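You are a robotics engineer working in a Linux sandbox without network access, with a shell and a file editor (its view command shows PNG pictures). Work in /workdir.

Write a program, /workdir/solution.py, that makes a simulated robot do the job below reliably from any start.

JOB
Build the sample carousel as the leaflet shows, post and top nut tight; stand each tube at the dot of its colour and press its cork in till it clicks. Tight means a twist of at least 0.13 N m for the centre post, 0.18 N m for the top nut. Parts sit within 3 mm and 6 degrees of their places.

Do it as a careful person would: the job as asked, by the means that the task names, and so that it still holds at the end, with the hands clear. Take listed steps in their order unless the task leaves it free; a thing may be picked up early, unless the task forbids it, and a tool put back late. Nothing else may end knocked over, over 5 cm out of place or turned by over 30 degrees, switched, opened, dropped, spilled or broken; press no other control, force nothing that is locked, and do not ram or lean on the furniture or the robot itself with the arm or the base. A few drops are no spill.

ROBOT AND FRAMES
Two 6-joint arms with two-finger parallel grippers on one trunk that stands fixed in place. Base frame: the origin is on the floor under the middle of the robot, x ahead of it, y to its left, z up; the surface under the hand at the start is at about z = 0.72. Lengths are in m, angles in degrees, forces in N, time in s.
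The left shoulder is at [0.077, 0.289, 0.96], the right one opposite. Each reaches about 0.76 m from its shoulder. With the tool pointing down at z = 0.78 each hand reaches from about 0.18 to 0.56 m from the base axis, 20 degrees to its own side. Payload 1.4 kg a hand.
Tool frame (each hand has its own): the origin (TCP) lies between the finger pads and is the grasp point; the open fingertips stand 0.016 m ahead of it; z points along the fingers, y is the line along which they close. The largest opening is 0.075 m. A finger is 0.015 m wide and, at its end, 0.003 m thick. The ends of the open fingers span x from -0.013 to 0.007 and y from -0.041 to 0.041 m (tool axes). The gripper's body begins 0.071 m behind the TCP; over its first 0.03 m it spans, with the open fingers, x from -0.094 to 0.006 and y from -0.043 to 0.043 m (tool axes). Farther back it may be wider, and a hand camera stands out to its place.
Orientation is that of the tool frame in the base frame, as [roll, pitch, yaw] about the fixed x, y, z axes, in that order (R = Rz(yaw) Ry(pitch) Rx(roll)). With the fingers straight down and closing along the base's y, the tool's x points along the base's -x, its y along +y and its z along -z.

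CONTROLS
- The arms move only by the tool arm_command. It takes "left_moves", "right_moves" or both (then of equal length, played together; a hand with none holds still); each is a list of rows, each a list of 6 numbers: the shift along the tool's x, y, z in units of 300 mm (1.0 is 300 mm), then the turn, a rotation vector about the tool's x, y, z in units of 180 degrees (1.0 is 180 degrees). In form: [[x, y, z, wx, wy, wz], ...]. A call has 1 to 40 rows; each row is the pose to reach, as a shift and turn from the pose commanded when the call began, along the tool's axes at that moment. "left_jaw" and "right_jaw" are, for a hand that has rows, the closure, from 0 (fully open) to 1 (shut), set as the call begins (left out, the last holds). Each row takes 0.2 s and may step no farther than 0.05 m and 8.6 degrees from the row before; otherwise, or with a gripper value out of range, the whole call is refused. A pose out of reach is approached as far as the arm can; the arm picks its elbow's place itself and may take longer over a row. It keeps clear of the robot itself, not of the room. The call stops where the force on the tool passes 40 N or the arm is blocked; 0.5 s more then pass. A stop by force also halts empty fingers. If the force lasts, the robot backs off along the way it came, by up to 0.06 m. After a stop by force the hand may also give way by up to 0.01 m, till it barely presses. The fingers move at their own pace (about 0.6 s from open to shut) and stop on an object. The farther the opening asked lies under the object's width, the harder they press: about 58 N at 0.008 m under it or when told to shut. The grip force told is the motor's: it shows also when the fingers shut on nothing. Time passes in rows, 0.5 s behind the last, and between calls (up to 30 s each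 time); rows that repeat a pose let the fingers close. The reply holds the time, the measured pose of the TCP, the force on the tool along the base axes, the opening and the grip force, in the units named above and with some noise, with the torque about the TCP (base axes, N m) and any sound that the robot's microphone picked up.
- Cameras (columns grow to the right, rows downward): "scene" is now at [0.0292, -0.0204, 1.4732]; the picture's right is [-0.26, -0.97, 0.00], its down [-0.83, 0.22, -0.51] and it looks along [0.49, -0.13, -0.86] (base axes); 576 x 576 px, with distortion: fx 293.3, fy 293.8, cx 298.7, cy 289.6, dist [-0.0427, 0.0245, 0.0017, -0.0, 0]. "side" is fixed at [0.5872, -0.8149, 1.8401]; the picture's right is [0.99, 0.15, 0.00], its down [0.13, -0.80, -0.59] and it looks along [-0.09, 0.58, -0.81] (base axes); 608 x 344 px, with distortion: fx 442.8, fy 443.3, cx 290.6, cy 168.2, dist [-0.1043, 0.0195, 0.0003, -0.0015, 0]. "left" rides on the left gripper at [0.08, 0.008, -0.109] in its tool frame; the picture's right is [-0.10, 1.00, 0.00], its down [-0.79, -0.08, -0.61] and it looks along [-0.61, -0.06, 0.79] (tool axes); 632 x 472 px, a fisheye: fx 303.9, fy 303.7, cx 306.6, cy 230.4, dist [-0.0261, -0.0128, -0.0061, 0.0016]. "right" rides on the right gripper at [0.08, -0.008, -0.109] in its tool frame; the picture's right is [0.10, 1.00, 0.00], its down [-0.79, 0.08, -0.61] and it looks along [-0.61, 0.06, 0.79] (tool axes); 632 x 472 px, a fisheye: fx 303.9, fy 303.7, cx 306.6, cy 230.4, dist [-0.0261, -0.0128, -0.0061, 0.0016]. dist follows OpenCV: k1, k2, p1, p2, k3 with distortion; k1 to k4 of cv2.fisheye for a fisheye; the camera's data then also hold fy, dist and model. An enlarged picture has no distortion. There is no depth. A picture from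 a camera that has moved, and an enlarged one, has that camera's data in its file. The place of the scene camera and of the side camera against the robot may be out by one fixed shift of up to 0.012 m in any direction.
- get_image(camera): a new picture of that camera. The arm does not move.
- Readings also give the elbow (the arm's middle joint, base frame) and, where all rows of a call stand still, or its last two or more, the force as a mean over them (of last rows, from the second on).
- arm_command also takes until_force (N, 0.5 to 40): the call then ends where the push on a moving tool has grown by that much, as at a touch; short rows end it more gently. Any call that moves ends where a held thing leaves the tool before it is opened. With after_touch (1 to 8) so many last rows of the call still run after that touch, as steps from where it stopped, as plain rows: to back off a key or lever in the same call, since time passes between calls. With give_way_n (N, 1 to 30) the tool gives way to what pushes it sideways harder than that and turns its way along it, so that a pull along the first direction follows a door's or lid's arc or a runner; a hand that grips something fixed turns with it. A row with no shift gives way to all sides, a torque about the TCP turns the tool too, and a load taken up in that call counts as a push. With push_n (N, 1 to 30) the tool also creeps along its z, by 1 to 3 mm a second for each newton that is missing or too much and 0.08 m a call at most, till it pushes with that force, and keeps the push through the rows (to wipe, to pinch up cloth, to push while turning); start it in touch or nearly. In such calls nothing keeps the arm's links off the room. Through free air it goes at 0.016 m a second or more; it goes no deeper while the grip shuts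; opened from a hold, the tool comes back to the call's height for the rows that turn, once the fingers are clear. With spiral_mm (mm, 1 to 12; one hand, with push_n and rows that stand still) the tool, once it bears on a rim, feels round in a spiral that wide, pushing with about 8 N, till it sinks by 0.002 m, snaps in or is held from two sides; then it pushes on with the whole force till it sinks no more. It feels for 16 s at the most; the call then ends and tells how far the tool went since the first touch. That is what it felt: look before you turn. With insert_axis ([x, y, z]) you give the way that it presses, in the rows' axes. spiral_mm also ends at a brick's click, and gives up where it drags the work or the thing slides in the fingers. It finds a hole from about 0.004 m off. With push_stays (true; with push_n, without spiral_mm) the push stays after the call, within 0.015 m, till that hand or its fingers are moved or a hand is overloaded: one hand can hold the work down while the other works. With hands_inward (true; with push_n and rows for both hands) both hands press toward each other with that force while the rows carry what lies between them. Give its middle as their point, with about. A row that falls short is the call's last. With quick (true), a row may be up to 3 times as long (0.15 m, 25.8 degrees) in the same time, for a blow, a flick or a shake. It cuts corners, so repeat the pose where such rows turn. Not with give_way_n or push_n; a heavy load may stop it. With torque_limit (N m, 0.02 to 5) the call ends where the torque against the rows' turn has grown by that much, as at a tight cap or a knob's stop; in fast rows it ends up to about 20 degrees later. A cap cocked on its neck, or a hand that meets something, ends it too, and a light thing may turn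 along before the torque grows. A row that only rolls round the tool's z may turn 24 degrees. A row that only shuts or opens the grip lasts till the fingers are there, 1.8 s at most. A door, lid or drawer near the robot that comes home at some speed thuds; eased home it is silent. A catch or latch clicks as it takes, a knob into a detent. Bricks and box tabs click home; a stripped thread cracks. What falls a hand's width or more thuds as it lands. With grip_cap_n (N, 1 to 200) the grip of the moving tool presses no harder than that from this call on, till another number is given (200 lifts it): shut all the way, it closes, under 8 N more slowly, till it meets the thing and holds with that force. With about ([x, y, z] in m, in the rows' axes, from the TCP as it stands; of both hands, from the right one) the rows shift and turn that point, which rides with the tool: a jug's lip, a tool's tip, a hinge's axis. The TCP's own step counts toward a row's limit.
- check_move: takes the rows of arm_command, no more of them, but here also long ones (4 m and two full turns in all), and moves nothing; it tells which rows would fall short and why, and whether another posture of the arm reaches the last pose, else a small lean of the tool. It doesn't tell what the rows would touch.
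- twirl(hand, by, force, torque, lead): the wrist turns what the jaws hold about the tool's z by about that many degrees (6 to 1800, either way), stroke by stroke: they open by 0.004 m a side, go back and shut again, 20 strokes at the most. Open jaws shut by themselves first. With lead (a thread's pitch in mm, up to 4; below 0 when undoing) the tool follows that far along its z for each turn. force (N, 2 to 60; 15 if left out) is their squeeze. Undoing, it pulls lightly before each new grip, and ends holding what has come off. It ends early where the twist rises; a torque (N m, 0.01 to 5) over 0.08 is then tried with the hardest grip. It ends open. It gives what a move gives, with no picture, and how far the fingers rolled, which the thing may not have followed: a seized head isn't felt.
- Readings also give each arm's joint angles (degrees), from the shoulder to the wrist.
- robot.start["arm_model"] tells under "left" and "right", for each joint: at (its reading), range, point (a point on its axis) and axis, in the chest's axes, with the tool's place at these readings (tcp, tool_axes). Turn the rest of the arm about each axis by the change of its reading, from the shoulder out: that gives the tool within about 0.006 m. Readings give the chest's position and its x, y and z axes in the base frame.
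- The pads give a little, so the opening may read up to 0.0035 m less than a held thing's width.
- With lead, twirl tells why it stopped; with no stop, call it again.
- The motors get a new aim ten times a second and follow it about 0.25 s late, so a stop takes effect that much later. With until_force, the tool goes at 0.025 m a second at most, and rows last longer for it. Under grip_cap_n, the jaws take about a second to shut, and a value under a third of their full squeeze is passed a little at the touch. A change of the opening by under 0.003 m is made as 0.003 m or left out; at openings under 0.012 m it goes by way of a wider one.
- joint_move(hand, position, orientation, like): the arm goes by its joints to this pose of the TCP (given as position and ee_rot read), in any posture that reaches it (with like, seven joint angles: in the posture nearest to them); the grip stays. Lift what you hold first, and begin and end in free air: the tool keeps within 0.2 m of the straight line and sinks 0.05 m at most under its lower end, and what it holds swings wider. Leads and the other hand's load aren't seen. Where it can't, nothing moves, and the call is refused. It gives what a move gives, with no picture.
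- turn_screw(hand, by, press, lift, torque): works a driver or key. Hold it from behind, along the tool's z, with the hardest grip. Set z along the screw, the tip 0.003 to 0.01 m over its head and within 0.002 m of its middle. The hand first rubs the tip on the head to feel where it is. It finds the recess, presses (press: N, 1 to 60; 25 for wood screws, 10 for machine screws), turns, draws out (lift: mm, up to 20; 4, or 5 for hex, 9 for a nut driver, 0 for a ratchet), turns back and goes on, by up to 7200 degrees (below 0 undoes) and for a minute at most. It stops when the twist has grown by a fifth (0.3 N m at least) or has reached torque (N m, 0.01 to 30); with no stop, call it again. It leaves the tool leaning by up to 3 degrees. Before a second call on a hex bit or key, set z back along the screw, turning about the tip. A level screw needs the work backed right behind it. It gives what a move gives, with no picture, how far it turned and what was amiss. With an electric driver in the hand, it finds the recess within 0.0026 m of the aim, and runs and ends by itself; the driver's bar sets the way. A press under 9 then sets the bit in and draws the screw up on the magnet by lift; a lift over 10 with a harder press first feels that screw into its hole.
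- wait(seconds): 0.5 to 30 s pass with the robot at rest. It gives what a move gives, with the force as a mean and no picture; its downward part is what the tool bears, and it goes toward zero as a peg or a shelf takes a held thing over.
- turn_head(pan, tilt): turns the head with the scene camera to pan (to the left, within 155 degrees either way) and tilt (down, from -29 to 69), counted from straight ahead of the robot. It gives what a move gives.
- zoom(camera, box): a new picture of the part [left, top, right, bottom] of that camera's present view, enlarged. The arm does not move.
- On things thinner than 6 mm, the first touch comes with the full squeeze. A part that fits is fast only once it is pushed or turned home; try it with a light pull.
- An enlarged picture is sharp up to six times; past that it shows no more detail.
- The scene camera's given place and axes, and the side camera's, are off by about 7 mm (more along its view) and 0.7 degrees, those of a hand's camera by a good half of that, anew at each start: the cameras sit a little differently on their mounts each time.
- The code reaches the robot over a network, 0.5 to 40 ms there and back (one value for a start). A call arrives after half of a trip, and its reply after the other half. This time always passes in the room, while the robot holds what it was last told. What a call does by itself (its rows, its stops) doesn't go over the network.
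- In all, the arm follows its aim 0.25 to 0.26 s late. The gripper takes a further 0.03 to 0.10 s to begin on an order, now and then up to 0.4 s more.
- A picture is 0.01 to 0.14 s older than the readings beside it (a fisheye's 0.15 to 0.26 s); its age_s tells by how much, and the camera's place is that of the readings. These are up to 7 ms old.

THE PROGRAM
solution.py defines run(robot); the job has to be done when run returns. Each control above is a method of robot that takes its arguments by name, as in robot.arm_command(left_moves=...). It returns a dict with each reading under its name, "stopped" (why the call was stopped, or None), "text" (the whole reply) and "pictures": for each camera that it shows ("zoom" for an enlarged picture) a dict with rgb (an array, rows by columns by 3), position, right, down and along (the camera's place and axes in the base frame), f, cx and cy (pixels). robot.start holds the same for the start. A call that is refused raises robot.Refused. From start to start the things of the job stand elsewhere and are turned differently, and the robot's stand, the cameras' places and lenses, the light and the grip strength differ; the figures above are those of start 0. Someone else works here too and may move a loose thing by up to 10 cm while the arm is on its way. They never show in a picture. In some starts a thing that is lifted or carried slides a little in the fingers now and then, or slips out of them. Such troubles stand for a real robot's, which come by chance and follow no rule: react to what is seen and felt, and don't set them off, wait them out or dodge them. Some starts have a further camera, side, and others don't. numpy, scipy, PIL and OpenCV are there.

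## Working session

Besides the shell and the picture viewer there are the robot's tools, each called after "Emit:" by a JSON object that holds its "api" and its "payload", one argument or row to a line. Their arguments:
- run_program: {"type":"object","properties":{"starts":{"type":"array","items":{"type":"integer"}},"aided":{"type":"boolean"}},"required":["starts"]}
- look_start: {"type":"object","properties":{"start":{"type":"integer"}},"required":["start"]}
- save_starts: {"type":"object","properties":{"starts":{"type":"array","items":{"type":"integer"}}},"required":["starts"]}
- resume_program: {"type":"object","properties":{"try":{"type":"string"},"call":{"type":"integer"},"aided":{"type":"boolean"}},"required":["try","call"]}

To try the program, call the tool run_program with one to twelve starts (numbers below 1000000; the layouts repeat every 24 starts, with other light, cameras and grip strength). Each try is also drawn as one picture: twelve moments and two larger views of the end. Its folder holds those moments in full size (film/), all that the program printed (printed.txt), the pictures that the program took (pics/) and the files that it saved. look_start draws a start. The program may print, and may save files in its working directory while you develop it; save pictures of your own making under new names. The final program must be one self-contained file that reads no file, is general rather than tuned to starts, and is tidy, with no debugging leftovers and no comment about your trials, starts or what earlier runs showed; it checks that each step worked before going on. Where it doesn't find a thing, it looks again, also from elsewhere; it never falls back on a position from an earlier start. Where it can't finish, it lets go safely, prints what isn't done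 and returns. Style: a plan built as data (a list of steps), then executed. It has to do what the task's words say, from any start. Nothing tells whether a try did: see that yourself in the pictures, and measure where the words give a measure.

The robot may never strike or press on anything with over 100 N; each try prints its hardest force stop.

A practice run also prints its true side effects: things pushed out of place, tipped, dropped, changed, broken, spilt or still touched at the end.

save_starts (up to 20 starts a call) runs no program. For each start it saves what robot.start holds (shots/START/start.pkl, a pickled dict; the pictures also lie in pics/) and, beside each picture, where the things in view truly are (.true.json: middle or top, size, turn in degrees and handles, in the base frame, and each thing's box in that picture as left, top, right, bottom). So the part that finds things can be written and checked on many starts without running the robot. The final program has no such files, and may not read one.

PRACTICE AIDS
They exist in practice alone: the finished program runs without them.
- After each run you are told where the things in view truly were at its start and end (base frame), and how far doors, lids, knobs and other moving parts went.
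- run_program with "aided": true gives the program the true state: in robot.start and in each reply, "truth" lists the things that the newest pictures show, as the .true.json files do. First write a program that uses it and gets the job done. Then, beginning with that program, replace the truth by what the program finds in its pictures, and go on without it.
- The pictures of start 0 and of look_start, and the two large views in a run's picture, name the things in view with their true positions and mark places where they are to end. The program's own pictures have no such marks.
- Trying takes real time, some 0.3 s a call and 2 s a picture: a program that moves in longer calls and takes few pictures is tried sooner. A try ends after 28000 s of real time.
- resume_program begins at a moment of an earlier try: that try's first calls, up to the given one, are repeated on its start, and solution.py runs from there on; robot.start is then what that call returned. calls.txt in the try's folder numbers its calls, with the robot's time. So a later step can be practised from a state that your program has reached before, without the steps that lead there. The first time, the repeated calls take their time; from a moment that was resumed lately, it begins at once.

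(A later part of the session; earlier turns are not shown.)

View /workdir/v/a.png

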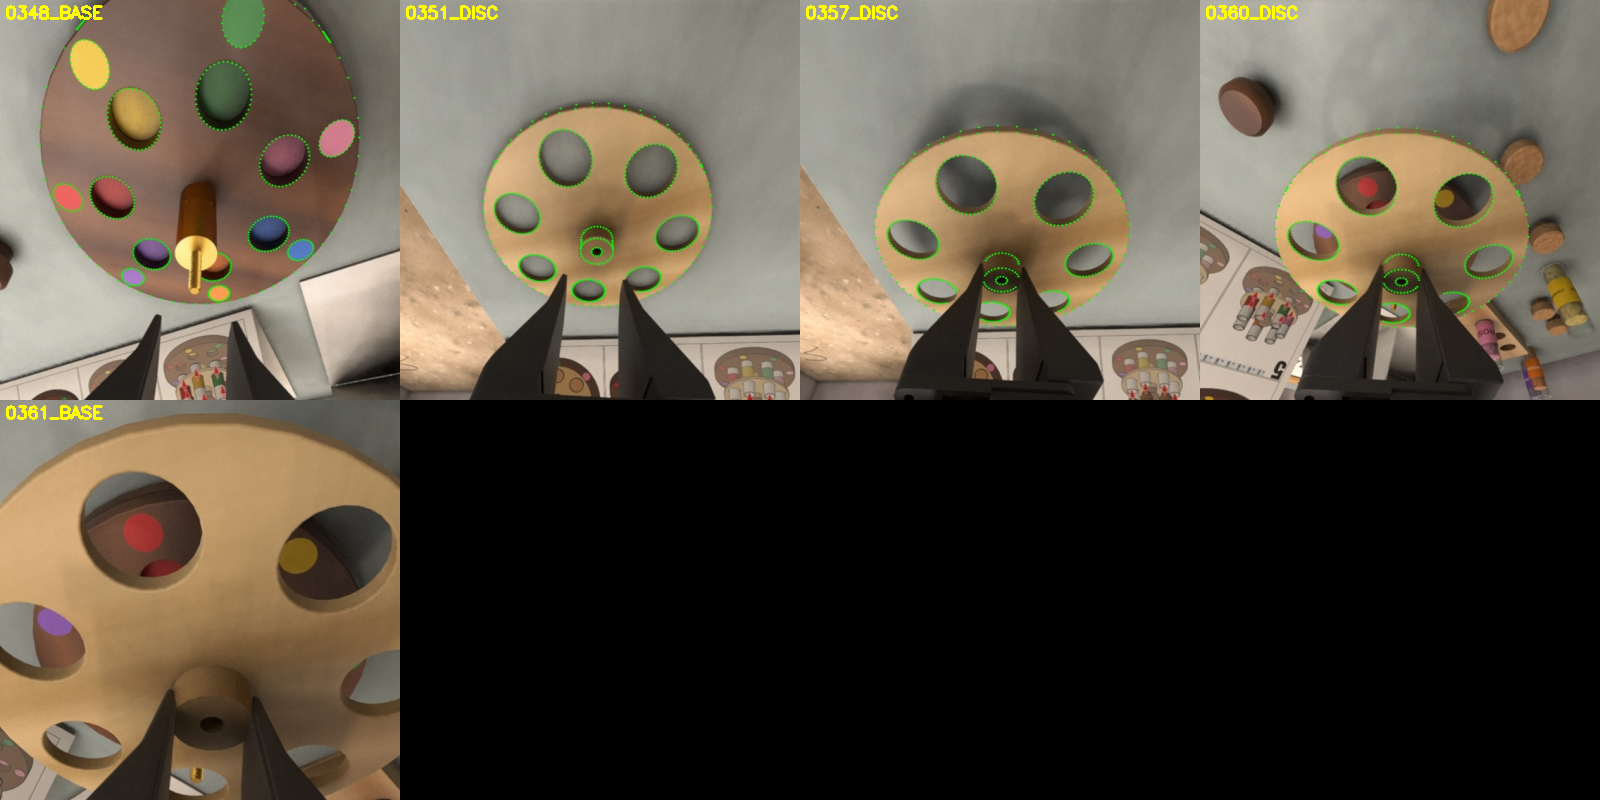

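```bash
cd /workdir && wc -l src/*.py dev/*.py && cat build.py
```

```text
    11 src/00_head.py
   114 src/10_geometry.py
    97 src/15_view.py
   212 src/20_arm.py
   212 src/25_shapes.py
   132 src/30_calibration.py
   192 src/40_world.py
   147 src/45_survey.py
   105 src/50_looking.py
   112 src/60_handling.py
    44 src/70_assembly.py
    28 dev/collect.py
    10 dev/common.py
   110 dev/core.py
    17 dev/data.py
    30 dev/devtools.py
    24 dev/exp.py
    36 dev/exp1.py
    22 dev/fake.py
    64 dev/harness.py
  1378 dev/lib.py
    65 dev/prof.py
    57 dev/prof2.py
    22 dev/t1.py
    13 dev/t10.py
    24 dev/t11.py
    23 dev/t12.py
    14 dev/t13.py
    45 dev/t14.py
    15 dev/t15.py
    16 dev/t16.py
    11 dev/t17.py
     8 dev/t18.py
    10 dev/t19.py
    37 dev/t2.py
    10 dev/t20.py
    55 dev/t3.py
     9 dev/t4.py
    18 dev/t5.py
     8 dev/t6.py
    41 dev/t7.py
    13 dev/t8.py
    61 dev/vis0.py
    17 dev/x1.py
  3689 total
"""python3 build.py [devfile] : concatenates src/*.py into lib (dev/lib.py) and solution.py (+ dev tail)"""
import glob,sys
src=''.join(open(f).read() for f in sorted(glob.glob('/workdir/src/*.py')))
open('/workdir/dev/lib.py','w').write(src)
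if len(sys.argv)>1:
    if sys.argv[1]=='final': open('/workdir/solution.py','w').write(src)
    else: open('/workdir/solution.py','w').write(src+''.join('\n\n'+open(f).read() for f in sys.argv[1:]))
```

```bash
cd /workdir && cat src/00_head.py src/10_geometry.py src/15_view.py src/20_arm.py
```

```text
"""Builds the sample carousel: post, disc, top nut, seven tubes, seven corks."""

import copy
import itertools
import math
from dataclasses import dataclass
from functools import lru_cache, partial

import cv2
import numpy as np
from scipy.spatial.transform import Rotation


# ---------------------------------------------------------------------------
# Geometry
# ---------------------------------------------------------------------------

UP = np.array([0.0, 0.0, 1.0])


def unit(v):
    v = np.asarray(v, float)
    return v / np.maximum(np.linalg.norm(v, axis=-1, keepdims=True), 1e-12)


def length(v):
    return float(np.linalg.norm(v))


def wrap(angle, period=360.0):
    return (angle + period / 2) % period - period / 2


def heading(v):
    return math.degrees(math.atan2(v[1], v[0]))


def toward(azimuth):
    return np.array([math.cos(math.radians(azimuth)), math.sin(math.radians(azimuth)), 0.0])


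def rotation(vector):
    return cv2.Rodrigues(np.asarray(vector, float))[0]


def rotvec(R):
    return Rotation.from_matrix(R).as_rotvec()


def about(axis, degrees):
    return rotation(np.asarray(axis, float) * math.radians(degrees))


def frame(R=None, p=None):
    T = np.eye(4)
    if R is not None:
        T[:3, :3] = R
    if p is not None:
        T[:3, 3] = p
    return T


def inverse(T):
    return frame(T[:3, :3].T, -T[:3, :3].T @ T[:3, 3])


def carry(T, points):
    return np.asarray(points, float) @ T[:3, :3].T + T[:3, 3]


def shifted(T, offset):
    return frame(T[:3, :3], T[:3, 3] + offset)


def turned(T, R, pivot):
    """The pose T after a turn R about the point pivot."""
    return frame(R @ T[:3, :3], pivot + R @ (T[:3, 3] - pivot))


def nudge(twist):
    return frame(rotation(twist[3:]), twist[:3])


def twist_of(T):
    return np.r_[T[:3, 3], rotvec(T[:3, :3])]


def skew(v):
    return np.array([[0, -v[2], v[1]], [v[2], 0, -v[0]], [-v[1], v[0], 0.0]])


def adjoint(T):
    R = T[:3, :3]
    return np.block([[R, skew(T[:3, 3]) @ R], [np.zeros((3, 3)), R]])


def aligning(a, b):
    """The smallest turn that takes direction a to direction b."""
    axis = np.cross(a, b)
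    return rotation(unit(axis) * math.atan2(length(axis), a @ b))


def gap(A, B):
    """Distance in metres and angle in degrees between two poses."""
    twist = twist_of(inverse(A) @ B)
    return length(twist[:3]), math.degrees(length(twist[3:]))


def tool_axes(azimuth, lean, roll=0.0):
    """Fingers down, closing level, then leaned so that their tips point toward azimuth."""
    return about(UP, azimuth) @ about([0, 1, 0], -lean) @ np.diag([-1.0, 1, -1]) @ about(UP, roll)


def ring(radius, z=0.0, count=24, centre=(0, 0, 0)):
    a = np.arange(count) * 2 * np.pi / count
    return np.c_[radius * np.cos(a), radius * np.sin(a), np.full(count, z)] + centre


def straight(A, B, step=0.035, turn=7.0):
    """Poses along the straight way from A to B, without A."""
    distance, angle = gap(A, B)
    count = max(1, math.ceil(max(distance / step, angle / turn)))
    spin = rotvec(A[:3, :3].T @ B[:3, :3])
    return [frame(A[:3, :3] @ rotation(spin * s), A[:3, 3] + (B[:3, 3] - A[:3, 3]) * s)
            for s in np.arange(1, count + 1) / count]


# ---------------------------------------------------------------------------
# Pictures
# ---------------------------------------------------------------------------

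class View:
    """A picture with its lens. `told` is the camera pose that came with it, `camera` the best estimate."""

    def __init__(self, picture, source):
        self.source = source
        self.rgb = np.ascontiguousarray(picture["rgb"], np.uint8)
        self.size = np.array(self.rgb.shape[1::-1])
        self.focal = np.array([picture["f"], picture.get("fy", picture["f"])], float)
        self.centre = np.array([picture["cx"], picture["cy"]], float)
        self.model = picture.get("model")
        self.dist = np.array(picture.get("dist", np.zeros(5)), float)
        axes = np.c_[picture["right"], picture["down"], picture["along"]]
        self.told = frame(Rotation.from_matrix(axes).as_matrix(), picture["position"])
        self.camera = self.told
        self.read = self.tool = self.opening = self.blind = None
        self.edge_fields = {}

    def pixels(self, points):
        """Pixels of points given in the camera's frame."""
        k = self.dist
        xy = points[..., :2] / np.maximum(points[..., 2:], 1e-6)
        if self.model == "fisheye":
            off_axis = np.linalg.norm(points[..., :2], axis=-1, keepdims=True) + 1e-12
            angle = np.minimum(np.arctan2(off_axis, points[..., 2:]), 1.3)
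            xy = points[..., :2] / off_axis * angle * np.polyval([k[3], k[2], k[1], k[0], 1], angle ** 2)
        elif self.model:
            xy = xy * np.polyval([k[4], k[1], k[0], 1], np.minimum((xy ** 2).sum(-1, keepdims=True), 4))
        return xy * self.focal + self.centre

    def project(self, points):
        return self.pixels(carry(inverse(self.camera), points))

    def rays(self, pixels):
        """Unit directions, in the camera's frame, through the pixels."""
        xy = ((np.asarray(pixels, float) - self.centre) / self.focal).reshape(-1, 1, 2)
        if self.model == "fisheye":
            xy = cv2.fisheye.undistortPoints(xy, np.eye(3), self.dist)
        elif self.model:
            xy = cv2.undistortPoints(xy, np.eye(3), self.dist)
        return unit(np.c_[xy.reshape(-1, 2), np.ones(len(xy))])

    def shows(self, pixels, border=0):
        inside = ((pixels >= border) & (pixels <= self.size - 1 - border)).all(-1)
        if self.blind is not None:
            inside &= sample(self.blind, pixels) < 0.5
        return inside

    def box_around(self, points):
        """A square box in the picture around points given in the camera's frame."""
        pixels = np.clip(self.pixels(points), 0, self.size)
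        low, high = pixels.min(0), pixels.max(0)
        half = np.clip((high - low).max() / 2, 55, self.size.min() / 2)
        middle = np.clip((low + high) / 2, half, self.size - half)
        return [int(round(v)) for v in np.r_[middle - half, middle + half]]

    def smooth(self, sigma=1.0):
        return cv2.GaussianBlur(self.rgb.astype(np.float32), (0, 0), sigma)

    def edges(self, sigma):
        """Per pixel, the doubled angle of the edge's normal, as a vector that is short where the edge is faint."""
        if sigma not in self.edge_fields:
            image = self.smooth(sigma)
            gx, gy = (cv2.Sobel(image, cv2.CV_32F, *order, scale=1 / 8) for order in ((1, 0), (0, 1)))
            xx, yy, xy = (gx * gx).sum(2), (gy * gy).sum(2), (gx * gy).sum(2)
            self.edge_fields[sigma] = np.dstack([xx - yy, 2 * xy]) / (xx + yy + (3 / sigma) ** 2)[..., None]
        return self.edge_fields[sigma]


def sample(image, pixels):
    """Interpolated values of an image at an array of pixels of any shape."""
    flat = np.clip(np.reshape(pixels, (-1, 2)), -9, 9999).astype(np.float32)
    grid = np.resize(flat, (len(flat) // 1024 + 1, 1024, 2))
    values = cv2.remap(image, grid[..., 0], grid[..., 1], cv2.INTER_LINEAR, borderMode=cv2.BORDER_REPLICATE)
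    return values.reshape(-1, *image.shape[2:])[:len(flat)].reshape(pixels.shape[:-1] + image.shape[2:])


def hue_saturation(rgb):
    hsv = cv2.cvtColor(np.asarray(rgb, np.float32).reshape(-1, 1, 3), cv2.COLOR_RGB2HSV).reshape(np.shape(rgb))
    return hsv[..., 0], hsv[..., 1]


def peaks(score, radius, floor):
    """Row and column of the local maxima of a map, best first."""
    score = np.asarray(score, np.float32)
    disc = cv2.getStructuringElement(cv2.MORPH_ELLIPSE, (2 * radius + 1, 2 * radius + 1))
    cells = np.argwhere((score >= cv2.dilate(score, disc)) & (score > floor))
    found = []
    for cell in cells[np.argsort(-score[tuple(cells.T)])]:
        if all(length(cell - other) > radius for other in found):
            found.append(cell)
    return np.array(found, int).reshape(-1, 2)


# ---------------------------------------------------------------------------
# One arm: kinematics, its calibration, motion
# ---------------------------------------------------------------------------

SHOULDER_OUT, SHOULDER_UP, UPPER_ARM = 0.02, 0.0409, 0.264
FOREARM = np.array([0.245, 0.0, 0.06])
WRIST_LINK, ROLL_LINK = 0.074, 0.0353
FLANGE = frame([[0, 0, 1], [0, 1, 0], [-1, 0, 0]], [0.131, 0, -0.044])
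JOINT_AXES = np.eye(3)[[2, 1, 1, 1, 2, 0]]
JOINT_STIFFNESS = np.array([80, 80, 80, 10, 10, 10])
ELBOW_STRAIGHT = math.degrees(math.atan2(FOREARM[2], FOREARM[0]))
FULL_OPENING = 0.075
MAX_ROWS = 40


class Trouble(Exception):
    """A step did not go as planned."""


class Stopped(Trouble):
    """The robot ended a move early."""


class Hand:
    """An arm with its gripper and camera.

    Poses are true poses of the fingers in the room, unless they are called `read`:
    those are what the motors report. `errors` and `eye` convert between the two.
    """

    def __init__(self, robot, side):
        start = robot.start
        model = start["arm_model"][side]
        self.robot, self.side = robot, side
        self.sign = 1 if side == "left" else -1
        self.senses = np.array([-self.sign, 1, 1, 1, self.sign, -self.sign])
        self.root = np.add(start["chest position"], model["point"][0])
        self.limits = np.delete(np.array(model["range"], float), 2, axis=0)
        self.limits[2, 0] = ELBOW_STRAIGHT
        self.reply = start
        self.lens = View(start["pictures"][side], side)
        self.mount = inverse(self.read) @ self.lens.told
        self.eye = self.mount.copy()
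        self.errors = np.zeros((7, 6))
        self.aim, self.still = self.read, True
        self.load = None
        self.load_pose = None

    # Kinematics

    def links(self, joints, errors=None):
        """Frames of the six links and of the tool."""
        angles = (joints - np.array([0, 0, 90, 0, 90, 0])) * self.senses
        offsets = (self.root, [SHOULDER_OUT, 0, SHOULDER_UP], [0, 0, UPPER_ARM], FOREARM,
                   [WRIST_LINK, 0, 0], [ROLL_LINK, 0, 0])
        steps = [frame(about(axis, angle), offset) for axis, angle, offset in zip(JOINT_AXES, angles, offsets)]
        T, frames = np.eye(4), []
        for i, step in enumerate(steps + [FLANGE]):
            T = T @ step if errors is None else T @ step @ nudge(errors[i])
            frames.append(T)
        return frames

    def joints(self, read):
        """Joint angles for a read pose; beyond reach the elbow comes out past straight."""
        R = read[:3, :3]
        wrist = read[:3, 3] - (FLANGE[0, 3] + ROLL_LINK) * R[:, 2] + FLANGE[2, 3] * R[:, 0] - self.root
        swing = math.atan2(wrist[1], wrist[0])
        R = rotation([0, 0, -swing]) @ R
        side = math.asin(min(1.0, max(-1.0, R[1, 2])))
        pitch = math.atan2(-R[2, 2], R[0, 2])
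        out = math.hypot(wrist[0], wrist[1]) - SHOULDER_OUT - WRIST_LINK * math.cos(pitch)
        up = wrist[2] - SHOULDER_UP + WRIST_LINK * math.sin(pitch)
        span, fore = math.hypot(out, up), length(FOREARM)
        cosine = (UPPER_ARM ** 2 + span ** 2 - fore ** 2) / (2 * UPPER_ARM * span)
        upper = math.pi / 2 - math.atan2(up, out) - math.acos(min(1.0, cosine))
        lower = math.radians(ELBOW_STRAIGHT) - math.atan2(up - UPPER_ARM * math.cos(upper),
                                                          out - UPPER_ARM * math.sin(upper))
        rest = (rotation([0, pitch, 0]) @ rotation([0, 0, side])).T @ R
        joints = np.degrees([-self.sign * swing, upper, lower - upper + math.pi / 2, pitch - lower,
                             math.pi / 2 + self.sign * side, -self.sign * math.atan2(rest[2, 1], rest[1, 1])])
        joints[2] -= 100 * max(0.0, span - UPPER_ARM - fore)
        joints[3] = wrap(joints[3])
        return joints

    def distortion(self, read):
        """The true tool frame, seen from the read one."""
        joints = self.joints(read)
        return inverse(self.links(joints)[-1]) @ self.links(joints, self.errors)[-1] @ self.mount @ inverse(self.eye)

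    def to_read(self, pose):
        read = pose
        for _ in range(2):
            read = pose @ inverse(self.distortion(read))
        return read

    def pressing(self, read, push):
        """The aim beyond a read pose at which the soft joints press straight down with push newtons."""
        joints = self.joints(read)
        links = self.links(joints)
        levers = np.array([np.cross(T[:3, :3] @ axis, links[-1][:3, 3] - T[:3, 3]) for T, axis in zip(links, JOINT_AXES)])
        bends = np.degrees(-push * levers[:, 2] * self.senses / JOINT_STIFFNESS)
        return read @ inverse(links[-1]) @ self.links(joints + bends)[-1]

    def slack(self, joints):
        """Degrees to the nearest joint limit; the elbow's count half, as its last ones add no reach."""
        room = np.minimum(joints - self.limits[:, 0], self.limits[:, 1] - joints)
        room[2] /= 2
        return float(room.min())

    def bearing(self, point):
        return heading(point - self.root)

    # Readings

    @property
    def read(self):
        R = Rotation.from_euler("xyz", self.reply[self.side + "_ee_rot"], degrees=True).as_matrix()
        return frame(R, self.reply[self.side + "_position"])

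    @property
    def pose(self):
        return self.read @ self.distortion(self.read)

    @property
    def opening(self):
        return self.reply[self.side + "_width"]

    @property
    def force(self):
        return np.array(self.reply.get(self.side + "_mean force", self.reply[self.side + "_force"]))

    @property
    def torque(self):
        return np.array(self.reply[self.side + "_torque"])

    # Motion

    def take(self, reply):
        """Notes a reply. After a stop the robot aims at where the tool is."""
        self.reply = reply
        if reply["stopped"]:
            self.anchor()
            raise Stopped(f"the {self.side} hand: {reply['stopped']}")

    def play(self, aims, opening=None, **options):
        """Runs on from the last aim through further ones."""
        if opening is not None:
            options[self.side + "_jaw"] = float(np.clip(1 - opening / FULL_OPENING, 0, 1))
        self.still = False
        for first in range(0, len(aims), MAX_ROWS):
            batch = aims[first:first + MAX_ROWS]
            rows = [twist_of(inverse(self.aim) @ T) / np.repeat([0.3, np.pi], 3) for T in batch]
            self.aim = batch[-1]
            self.take(self.robot.arm_command(**{self.side + "_moves": np.round(rows, 6).tolist()}, **options))

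    def anchor(self):
        """In free air: counts the aim from where the tool is, which cancels the arm's sag."""
        self.aim = self.read

    def follow(self, poses, push=0.0, step=0.01, turn=7.0, **options):
        """Moves straight through the poses, pressing down with push newtons."""
        stops = [self.aim] + [self.pressing(self.to_read(pose), push) for pose in poses]
        self.play([T for A, B in zip(stops, stops[1:]) for T in straight(A, B, step, turn)], **options)

    def slide(self, pose, step=0.01):
        """A straight move that starts in free air."""
        self.anchor()
        self.follow([pose], step=step)

    def settle(self, pose, tolerance=0.0008, tries=3):
        """Small corrections until friction lets the arm rest at the pose."""
        for _ in range(tries):
            distance, angle = gap(self.pose, pose)
            if distance < tolerance and angle < tolerance * 1000:
                break
            self.slide(pose)

    def jaws(self, opening, **options):
        self.play([self.aim] * 3, opening, **options)

    def pause(self, seconds=0.5):
        self.take(self.robot.wait(seconds=seconds))

    def come_to_rest(self):
        """Pictures are older than their readings, so the arm has to have stood still for a while."""
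        for _ in range(6):
            if self.still:
                break
            before = self.read
            self.pause()
            self.still = gap(before, self.read)[0] < 0.0015

    # Pictures

    def look(self, points=None):
        """A picture of the hand's camera, enlarged on the given points of the room if there are any."""
        self.come_to_rest()
        if points is None:
            picture = self.robot.get_image(camera=self.side)["pictures"][self.side]
        else:
            box = self.lens.box_around(carry(inverse(self.pose @ self.eye), points))
            picture = self.robot.zoom(camera=self.side, box=box)["pictures"]["zoom"]
        view = View(picture, self.side)
        view.read, view.opening = view.told @ inverse(self.mount), self.opening
        self.locate(view)
        return view

    def locate(self, view):
        view.tool = view.read @ self.distortion(view.read)
        view.camera = view.tool @ self.eye
```

```bash
cd /workdir && cat src/25_shapes.py src/30_calibration.py
```

```text
# ---------------------------------------------------------------------------
# The parts, and fitting their outlines to pictures
# ---------------------------------------------------------------------------

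TABLE = 0.72
BASE_TOP, DOT_CIRCLE, POCKET_CIRCLE = 0.02, 0.079, 0.052
HUES = {"green": 125, "yellow": 48, "red": 0, "purple": 275, "orange": 25, "blue": 220, "pink": 335}
COLOURS = list(HUES)


@dataclass(frozen=True)
class Shape:
    """A turned part: (radius, height) along its outside from the foot up, and flat rings (x, y, z, radius)."""

    profile: tuple
    rings: tuple = ()
    clear_above: float = 1.0

    @property
    def height(self):
        return self.profile[-1][1]

    @property
    def radius(self):
        return max(r for r, _ in self.profile)

    def drums(self):
        """(radius, foot, top) of the cylinders that lie within the part."""
        return [(min(r0, r1), z0, z1) for (r0, z0), (r1, z1) in zip(self.profile, self.profile[1:]) if z1 > z0]

    def hull(self, pose, margin=0.0):
        r = self.radius + margin
        return carry(pose, np.r_[ring(r, -margin, 12), ring(r, self.height + margin, 12)])

    def outline(self, eye, spacing=0.002):
        """Points on the edges as seen from eye, and the directions of these edges."""
        points, directions = [], []
        for x, y, z, r in [(0, 0, z, r) for r, z in self.profile] + list(self.rings):
            circle = ring(1.0, 0, int(np.clip(2 * np.pi * r / spacing, 12, 60)))
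            points.append(r * circle + [x, y, z])
            directions.append(np.cross(UP, circle))
        for (r0, z0), (r1, z1) in zip(self.profile, self.profile[1:]):
            if z1 - z0 < 2 * spacing:
                continue
            cosine = (r0 + (r1 - r0) * (eye[2] - z0) / (z1 - z0)) / max(length(eye[:2]), 1e-6)
            steps = np.linspace(0, 1, int((z1 - z0) / spacing) + 2)[1:-1, None]
            for side in (-1, 1) if abs(cosine) < 1 else ():
                out = toward(heading(eye) + side * math.degrees(math.acos(cosine)))
                foot, top = r0 * out + z0 * UP, r1 * out + z1 * UP
                points.append(foot + steps * (top - foot))
                directions.append(np.tile(unit(top - foot), (len(steps), 1)))
        return np.concatenate(points), np.concatenate(directions)

    def hides(self, pose, points, eye, swell=-0.0002):
        """Which points of the room the part, standing at pose, hides from eye."""
        start = carry(inverse(pose), points)
        way = carry(inverse(pose), eye) - start
        way[np.abs(way[:, 2]) < 1e-9, 2] = 1e-9
        nearest = -(start[:, :2] * way[:, :2]).sum(1) / ((way[:, :2] ** 2).sum(1) + 1e-12)
        hidden = np.zeros(len(start), bool)
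        for radius, foot, top in self.drums():
            levels = np.array([[foot + 1e-5], [min(top, self.clear_above) - 1e-5]])
            ends = np.sort((levels - start[:, 2]) / way[:, 2], axis=0).clip(0, 1)
            closest = start[:, :2] + nearest.clip(*ends)[:, None] * way[:, :2]
            hidden |= (ends[1] > ends[0]) & (np.linalg.norm(closest, axis=1) < radius + swell)
        return hidden


def seven(circle, z, radius):
    return tuple((*point, radius) for point in ring(circle, z, 7))


def millimetres(*pairs):
    return tuple((radius / 1000, height / 1000) for radius, height in pairs)


BASE = Shape(millimetres((89.7, 0), (89.7, 20)),
             seven(DOT_CIRCLE, BASE_TOP, 0.0085) + seven(POCKET_CIRCLE, BASE_TOP, 0.0132))
POST = Shape(millimetres((10.95, 0), (10.95, 50), (2.9, 50), (2.9, 75.45), (2, 77)))
DISC = Shape(millimetres((71.7, 0), (71.7, 6), (10.4, 6), (10.4, 18)),
             seven(POCKET_CIRCLE, 0.006, 0.01365) + ((0, 0, 0.018, 0.0034),))
NUT = Shape(millimetres((10, 0), (10, 12), (15, 17), (15, 30), (12, 34)))
TUBE = Shape(millimetres((12.5, 0), (12.7, 24.8), (12.7, 61.7), (12.5, 95)), ((0, 0, 0.0788, 0.0107),), 0.0788)
CORK = Shape(millimetres((9.2, 0), (10.3, 2.7), (10.3, 12), (15, 12), (15, 24.5), (13.5, 26)))

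FINGER_LENGTH = np.array([-110, -52, -36, -20, -9, 0, 8, 14, 16]) / 1000
FINGER_BACK = np.array([-94, -94, -50, -30.7, -23.4, -17.6, -10.4, -4.9, -3]) / 1000
FINGER_THICKNESS = np.array([26, 26, 17.9, 11.1, 7.1, 5.8, 4.2, 3.2, 2.8]) / 1000
FINGER_FRONT, BODY_FRONT = 0.005, -0.056


@dataclass
class Fingers:
    """The fingers' outline in the tool's frame, as the hand's own camera sees it."""

    opening: float

    def outline(self, eye):
        outer = np.c_[np.full(6, FINGER_FRONT), FINGER_THICKNESS[2:-1], FINGER_LENGTH[2:-1]]
        inner = np.c_[FINGER_BACK[3:-1], np.zeros(5), FINGER_LENGTH[3:-1]]
        tip = np.array([[FINGER_FRONT, 0.0022, 0.015], [FINGER_FRONT, 0.0003, 0.015]])
        lines = [(line + [0, self.opening / 2, 0]) * [1, side, 1] for line in (outer, inner, tip) for side in (-1, 1)]
        pieces = [piece for line in lines for piece in zip(line, line[1:])]
        return (np.concatenate([np.linspace(a, b, 8)[1:-1] for a, b in pieces]),
                np.repeat([unit(b - a) for a, b in pieces], 6, axis=0))

    def hides(self, pose, points, eye):
        return np.zeros(len(points), bool)


def gripper_hides(view, points, margin=0.002):
    """Which points of the room lie behind the fingers or the body of the hand that took the view."""
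    eye = (inverse(view.tool) @ view.camera)[:3, 3]
    rays = unit(carry(inverse(view.tool), points) - eye)
    depths = np.arange(0.07, 0.19, 0.003)
    x, y, z = (eye + rays[:, None] * depths[:, None]).T
    before = depths[:, None] < np.linalg.norm(points - view.camera[:3, 3], axis=1) - margin
    aside = np.abs(y) - view.opening / 2
    finger = (aside > -margin / 2) & (aside < np.interp(z, FINGER_LENGTH, FINGER_THICKNESS) + margin)
    within = (x < FINGER_FRONT + margin) & (x > np.interp(z, FINGER_LENGTH, FINGER_BACK) - margin)
    return (before & within & (z < FINGER_LENGTH[-1] + margin) & (finger | (z < BODY_FRONT))).any(0)


def doubled(normals):
    x, y = normals[..., 0], normals[..., 1]
    return np.stack([x * x - y * y, 2 * x * y], -1)


def seen_outline(shape, pose, view, others=()):
    """The outline points that the view shows: in the part's frame, as pixels, and their normals there."""
    eye = view.camera[:3, 3]
    local, directions = shape.outline(carry(inverse(pose), eye))
    points = carry(pose, local)
    pixels = view.project(points)
    along = view.project(carry(pose, local + 1e-4 * directions)) - pixels
    keep = view.shows(pixels, 4) & ~shape.hides(pose, points, eye)
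    for other in others:
        keep &= ~other.shape.hides(other.pose, points, eye, 0.0008)
    if view.tool is not None:
        keep &= ~gripper_hides(view, points)
    return local[keep], pixels[keep], unit(along[keep, ::-1] * [1, -1])


def pixels_per_metre(view, point):
    return view.focal[0] / length(point - view.camera[:3, 3])


def search(shape, pose, views, radius, others=(), across=UP):
    """The pose, shifted across a direction by up to radius, whose outline meets the most edges; and how well."""
    step = max(0.0008, radius / 20)
    shifts = np.mgrid[-radius:radius + 1e-6:step, -radius:radius + 1e-6:step, 0:1].reshape(3, -1).T
    shifts = shifts @ aligning(UP, unit(across)).T
    total, count = -0.05 * np.linalg.norm(shifts, axis=1) / radius, 0.2
    for view in views:
        local, _, normals = seen_outline(shape, pose, view, others)
        if len(local) >= 15:
            edges = view.edges(max(1, round(0.6 * step * pixels_per_metre(view, pose[:3, 3]))))
            moved = view.project(carry(pose, local) + shifts[:, None])
            total, count = total + (sample(edges, moved) * doubled(normals)).sum(2).mean(1), count + 1
    return shifted(pose, shifts[total.argmax()]), total.max() / count


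def nearest_edges(image, pixels, normals, reach):
    """How far along each normal the best edge within reach lies, and how steep it is."""
    steps = np.arange(-reach - 1.5, reach + 1.6, 0.5)
    profiles = sample(image, pixels[:, None] + steps[:, None] * normals[:, None])
    slopes = np.linalg.norm(profiles[:, 2:] - profiles[:, :-2], axis=2)
    before, at, after = slopes[:, :-2], slopes[:, 1:-1], slopes[:, 2:]
    crests = np.sqrt(at) * (at >= np.maximum(before, after)) * np.exp(-(steps[2:-2] / reach) ** 2)
    best = np.arange(len(pixels)), crests.argmax(1)
    fine = (before[best] - after[best]) / np.minimum(2 * (before[best] - 2 * at[best] + after[best]), -1e-6)
    return steps[2:-2][best[1]] + 0.5 * fine.clip(-1, 1), at[best] * (crests[best] > 0)


def fit(shape, pose, views, doubt, others=(), reaches=(0.002, 0.0012, 0.0007, 0.0005), prior=None):
    """Moves the pose until the outline lies on the views' edges; also tells the share of it that does.

    doubt is how far off the prior, or else the pose, may be: three shifts and three turns in the part's axes.
    """
    images = [view.smooth(max(1.0, 0.00025 * pixels_per_metre(view, pose[:3, 3]))) for view in views]
    first, share = pose if prior is None else prior, 0.0
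    for reach in np.repeat(reaches, 2):
        stiffness = np.diag(1 / np.square(doubt))
        pull = stiffness @ twist_of(inverse(pose) @ first)
        hits = []
        for view, image in zip(views, images):
            local, pixels, normals = seen_outline(shape, pose, view, others)
            if len(local) < 15:
                continue
            scale = pixels_per_metre(view, pose[:3, 3])
            offsets, steepness = nearest_edges(image, pixels, normals, max(reach * scale, 1.5))
            effect = np.stack([((view.project(carry(pose @ nudge(e), local)) - pixels) * normals).sum(1)
                               for e in 1e-5 * np.eye(6)], 1) / 1e-5
            clear = np.clip(steepness - 1, 0, 2) / 2
            weights = clear / (1 + (2.5 * offsets / (reach * scale)) ** 2) * 30 / len(local) / (0.0002 * scale) ** 2
            stiffness += effect.T @ (effect * weights[:, None])
            pull += effect.T @ (offsets * weights)
            hits.extend(clear * (np.abs(offsets) < max(0.0004 * scale, 0.8)))
        pose = pose @ nudge(np.linalg.solve(stiffness, pull))
        share = float(np.mean(hits)) if hits else 0.0
    return pose, share


def sight(shape, guesses, view, radius, doubt, others=()):
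    """Pose and share of a part that lies within radius of one of the guesses; doubt(pose) is as for fit."""
    across = view.camera[:3, 3] - guesses[0][:3, 3]
    found = [(*search(shape, guess, [view], radius, others, across), guess) for guess in guesses]
    fits = [fit(shape, pose, [view], doubt(guess), others, prior=guess)
            for pose, _, guess in sorted(found, key=lambda result: -result[1])[:3]]
    return max(fits, key=lambda result: result[1])


# ---------------------------------------------------------------------------
# Calibration: the base's dots show where each hand's camera truly is
# ---------------------------------------------------------------------------

class Plan:
    """A level grid over the table, onto which pictures are laid."""

    def __init__(self, low, high, cell):
        self.low, self.cell = np.array(low, float), cell
        self.xy = np.moveaxis(np.mgrid[low[0]:high[0]:cell, low[1]:high[1]:cell], 0, -1)

    def points(self, z):
        return np.dstack([self.xy, np.full(self.xy.shape[:2], z)])

    def picture(self, view, z):
        """The view as if all that it shows lay at height z, and the cells that it covers."""
        pixels = view.project(self.points(z)).astype(np.float32)
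        return sample(view.smooth(0.6), pixels), view.shows(pixels, 3)

    def place(self, cell, z):
        return np.r_[self.low + np.multiply(cell, self.cell), z]


def dot_candidates(view, z):
    """Places and hues of the coloured spots of about a dot's size."""
    plan = Plan((0.1, -0.5), (0.85, 0.5), 0.0015)
    image, covered = plan.picture(view, z)
    inner, outer = (cv2.GaussianBlur(image, (0, 0), size / plan.cell) for size in (0.004, 0.008))
    contrast = (inner - outer).max(2) / (outer.mean(2) + 20)
    hue, saturation = hue_saturation(inner)
    cells = peaks(contrast * covered * (saturation > 0.15), 7, 0.05)[:150]
    return np.array([plan.place(cell, z) for cell in cells]).reshape(-1, 3), hue[tuple(cells.T)]


def spot_base(view):
    """A rough pose of the base from its ring of coloured dots, or None."""
    spots, hues = dot_candidates(view, TABLE + BASE_TOP)
    dots = ring(DOT_CIRCLE, BASE_TOP, 7)
    places, pattern = spots[:, 0] + 1j * spots[:, 1], dots[:, 0] + 1j * dots[:, 1]
    off_hue = np.abs(wrap(hues - np.array(list(HUES.values()))[:, None]))
    best_score, best = 3.2, None
    for (k, i), (m, j) in itertools.combinations(np.argwhere(off_hue < 22), 2):
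        if (m - k) % 7 not in (2, 3, 4, 5):
            continue
        scale = (places[j] - places[i]) / (pattern[m] - pattern[k])
        if abs(abs(scale) - 1) < 0.15:
            expected = places[i] + scale * (pattern - pattern[k])
            match = 1 - (np.abs(expected[:, None] - places) / 0.014) ** 2 - (off_hue / 35) ** 2
            if match.max(1).clip(0).sum() > best_score:
                best_score, best = match.max(1).clip(0).sum(), match
    if best is None or (best.max(1) > 0).sum() < 5:
        return None
    found = best.max(1) > 0
    rays = carry(inverse(view.camera), spots[best.argmax(1)[found]])
    _, turns, shifts, _ = cv2.solvePnPGeneric(dots[found], rays[:, :2] / rays[:, 2:], np.eye(3), None,
                                              flags=cv2.SOLVEPNP_IPPE)
    poses = [view.camera @ frame(rotation(turn.ravel()), shift.ravel()) for turn, shift in zip(turns, shifts)]
    return max(poses, key=lambda pose: pose[2, 2])


def sight_base(view):
    """The base's pose in the camera's frame, or None."""
    pose = spot_base(view)
    if pose is None:
        return None
    pose, share = fit(BASE, pose, [view], [0.05] * 3 + [0.3] * 3, reaches=(0.004, 0.003, 0.002, 0.001, 0.0005))
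    return inverse(view.camera) @ pose if share > 0.55 else None


class Calibration:
    """Small twists of all links of both arms, estimated together with the base's pose."""

    NOISE = np.repeat([0.0007, math.radians(0.1)], 3)
    LINK_DOUBT = np.r_[np.c_[np.full((6, 3), 0.002), np.radians(0.15 + 1.85 * JOINT_AXES)].ravel(),
                       [0.004] * 3, [math.radians(0.5)] * 3]
    DOUBT = np.r_[LINK_DOUBT, LINK_DOUBT, 0.1, 0.1, 1e-4, 1e-4, 1e-4, 0.5]

    def __init__(self, hands, base):
        self.hands, self.sightings = hands, []
        self.guess = frame(about(UP, heading(base[:3, 0])), [base[0, 3], base[1, 3], TABLE])
        self.state = np.zeros(len(self.DOUBT))
        self.covariance = np.diag(self.DOUBT ** 2)

    @property
    def base(self):
        return self.guess @ nudge(self.state[-6:])

    def effect(self, hand, read):
        """How the unknowns shift the base as seen from a read pose, in units of the noise; and the camera's pose."""
        links = hand.links(hand.joints(read), hand.errors)
        first = self.hands.index(hand) * hand.errors.size
        rows = np.zeros((6, len(self.state)))
        rows[:, first:first + hand.errors.size] = np.hstack([adjoint(inverse(self.base) @ T) for T in links])
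        rows[:, -6:] = -np.eye(6)
        return rows / self.NOISE[:, None], links[-1] @ hand.mount

    def news(self, hand, read):
        """How much a look from a read pose would tell."""
        rows = self.effect(hand, read)[0]
        return np.linalg.slogdet(np.eye(6) + rows @ self.covariance @ rows.T)[1]

    def add(self, hand, read, sighting):
        self.sightings.append((hand, read, sighting))
        for _ in range(4):
            stiffness, pull, misses = np.diag(self.DOUBT ** -2.0), -self.state / self.DOUBT ** 2, []
            for viewer, viewpoint, seen in self.sightings:
                rows, camera = self.effect(viewer, viewpoint)
                miss = twist_of(inverse(camera @ seen) @ self.base) / self.NOISE
                stiffness += rows.T @ rows
                pull += rows.T @ miss
                misses.append(length(miss))
            self.covariance = np.linalg.inv(stiffness)
            self.state += self.covariance @ pull
            for viewer, errors in zip(self.hands, self.state[:-6].reshape(2, 7, 6)):
                viewer.errors = errors.copy()
        return misses


def locate_fingers(hand, views):
    """Finds where the camera sits on the hand: in the mean of several views only the fingers stay sharp."""
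    mean = copy.copy(hand.lens)
    mean.rgb = (255 * np.mean([np.sqrt(view.rgb / 255) for view in views], axis=0)).astype(np.uint8)
    mean.camera, mean.edge_fields = hand.mount, {}
    fingers = Fingers(views[0].opening)
    fits = [fit(fingers, search(fingers, frame(p=z * UP), [mean], 0.014)[0], [mean], [0.004] * 3 + [0.006] * 3)
            for z in (-0.006, 0, 0.006)]
    pose, share = max(fits, key=lambda result: result[1])
    if share < 0.5:
        raise Trouble(f"the {hand.side} camera does not show the fingers")
    hand.eye = inverse(pose) @ hand.mount
```

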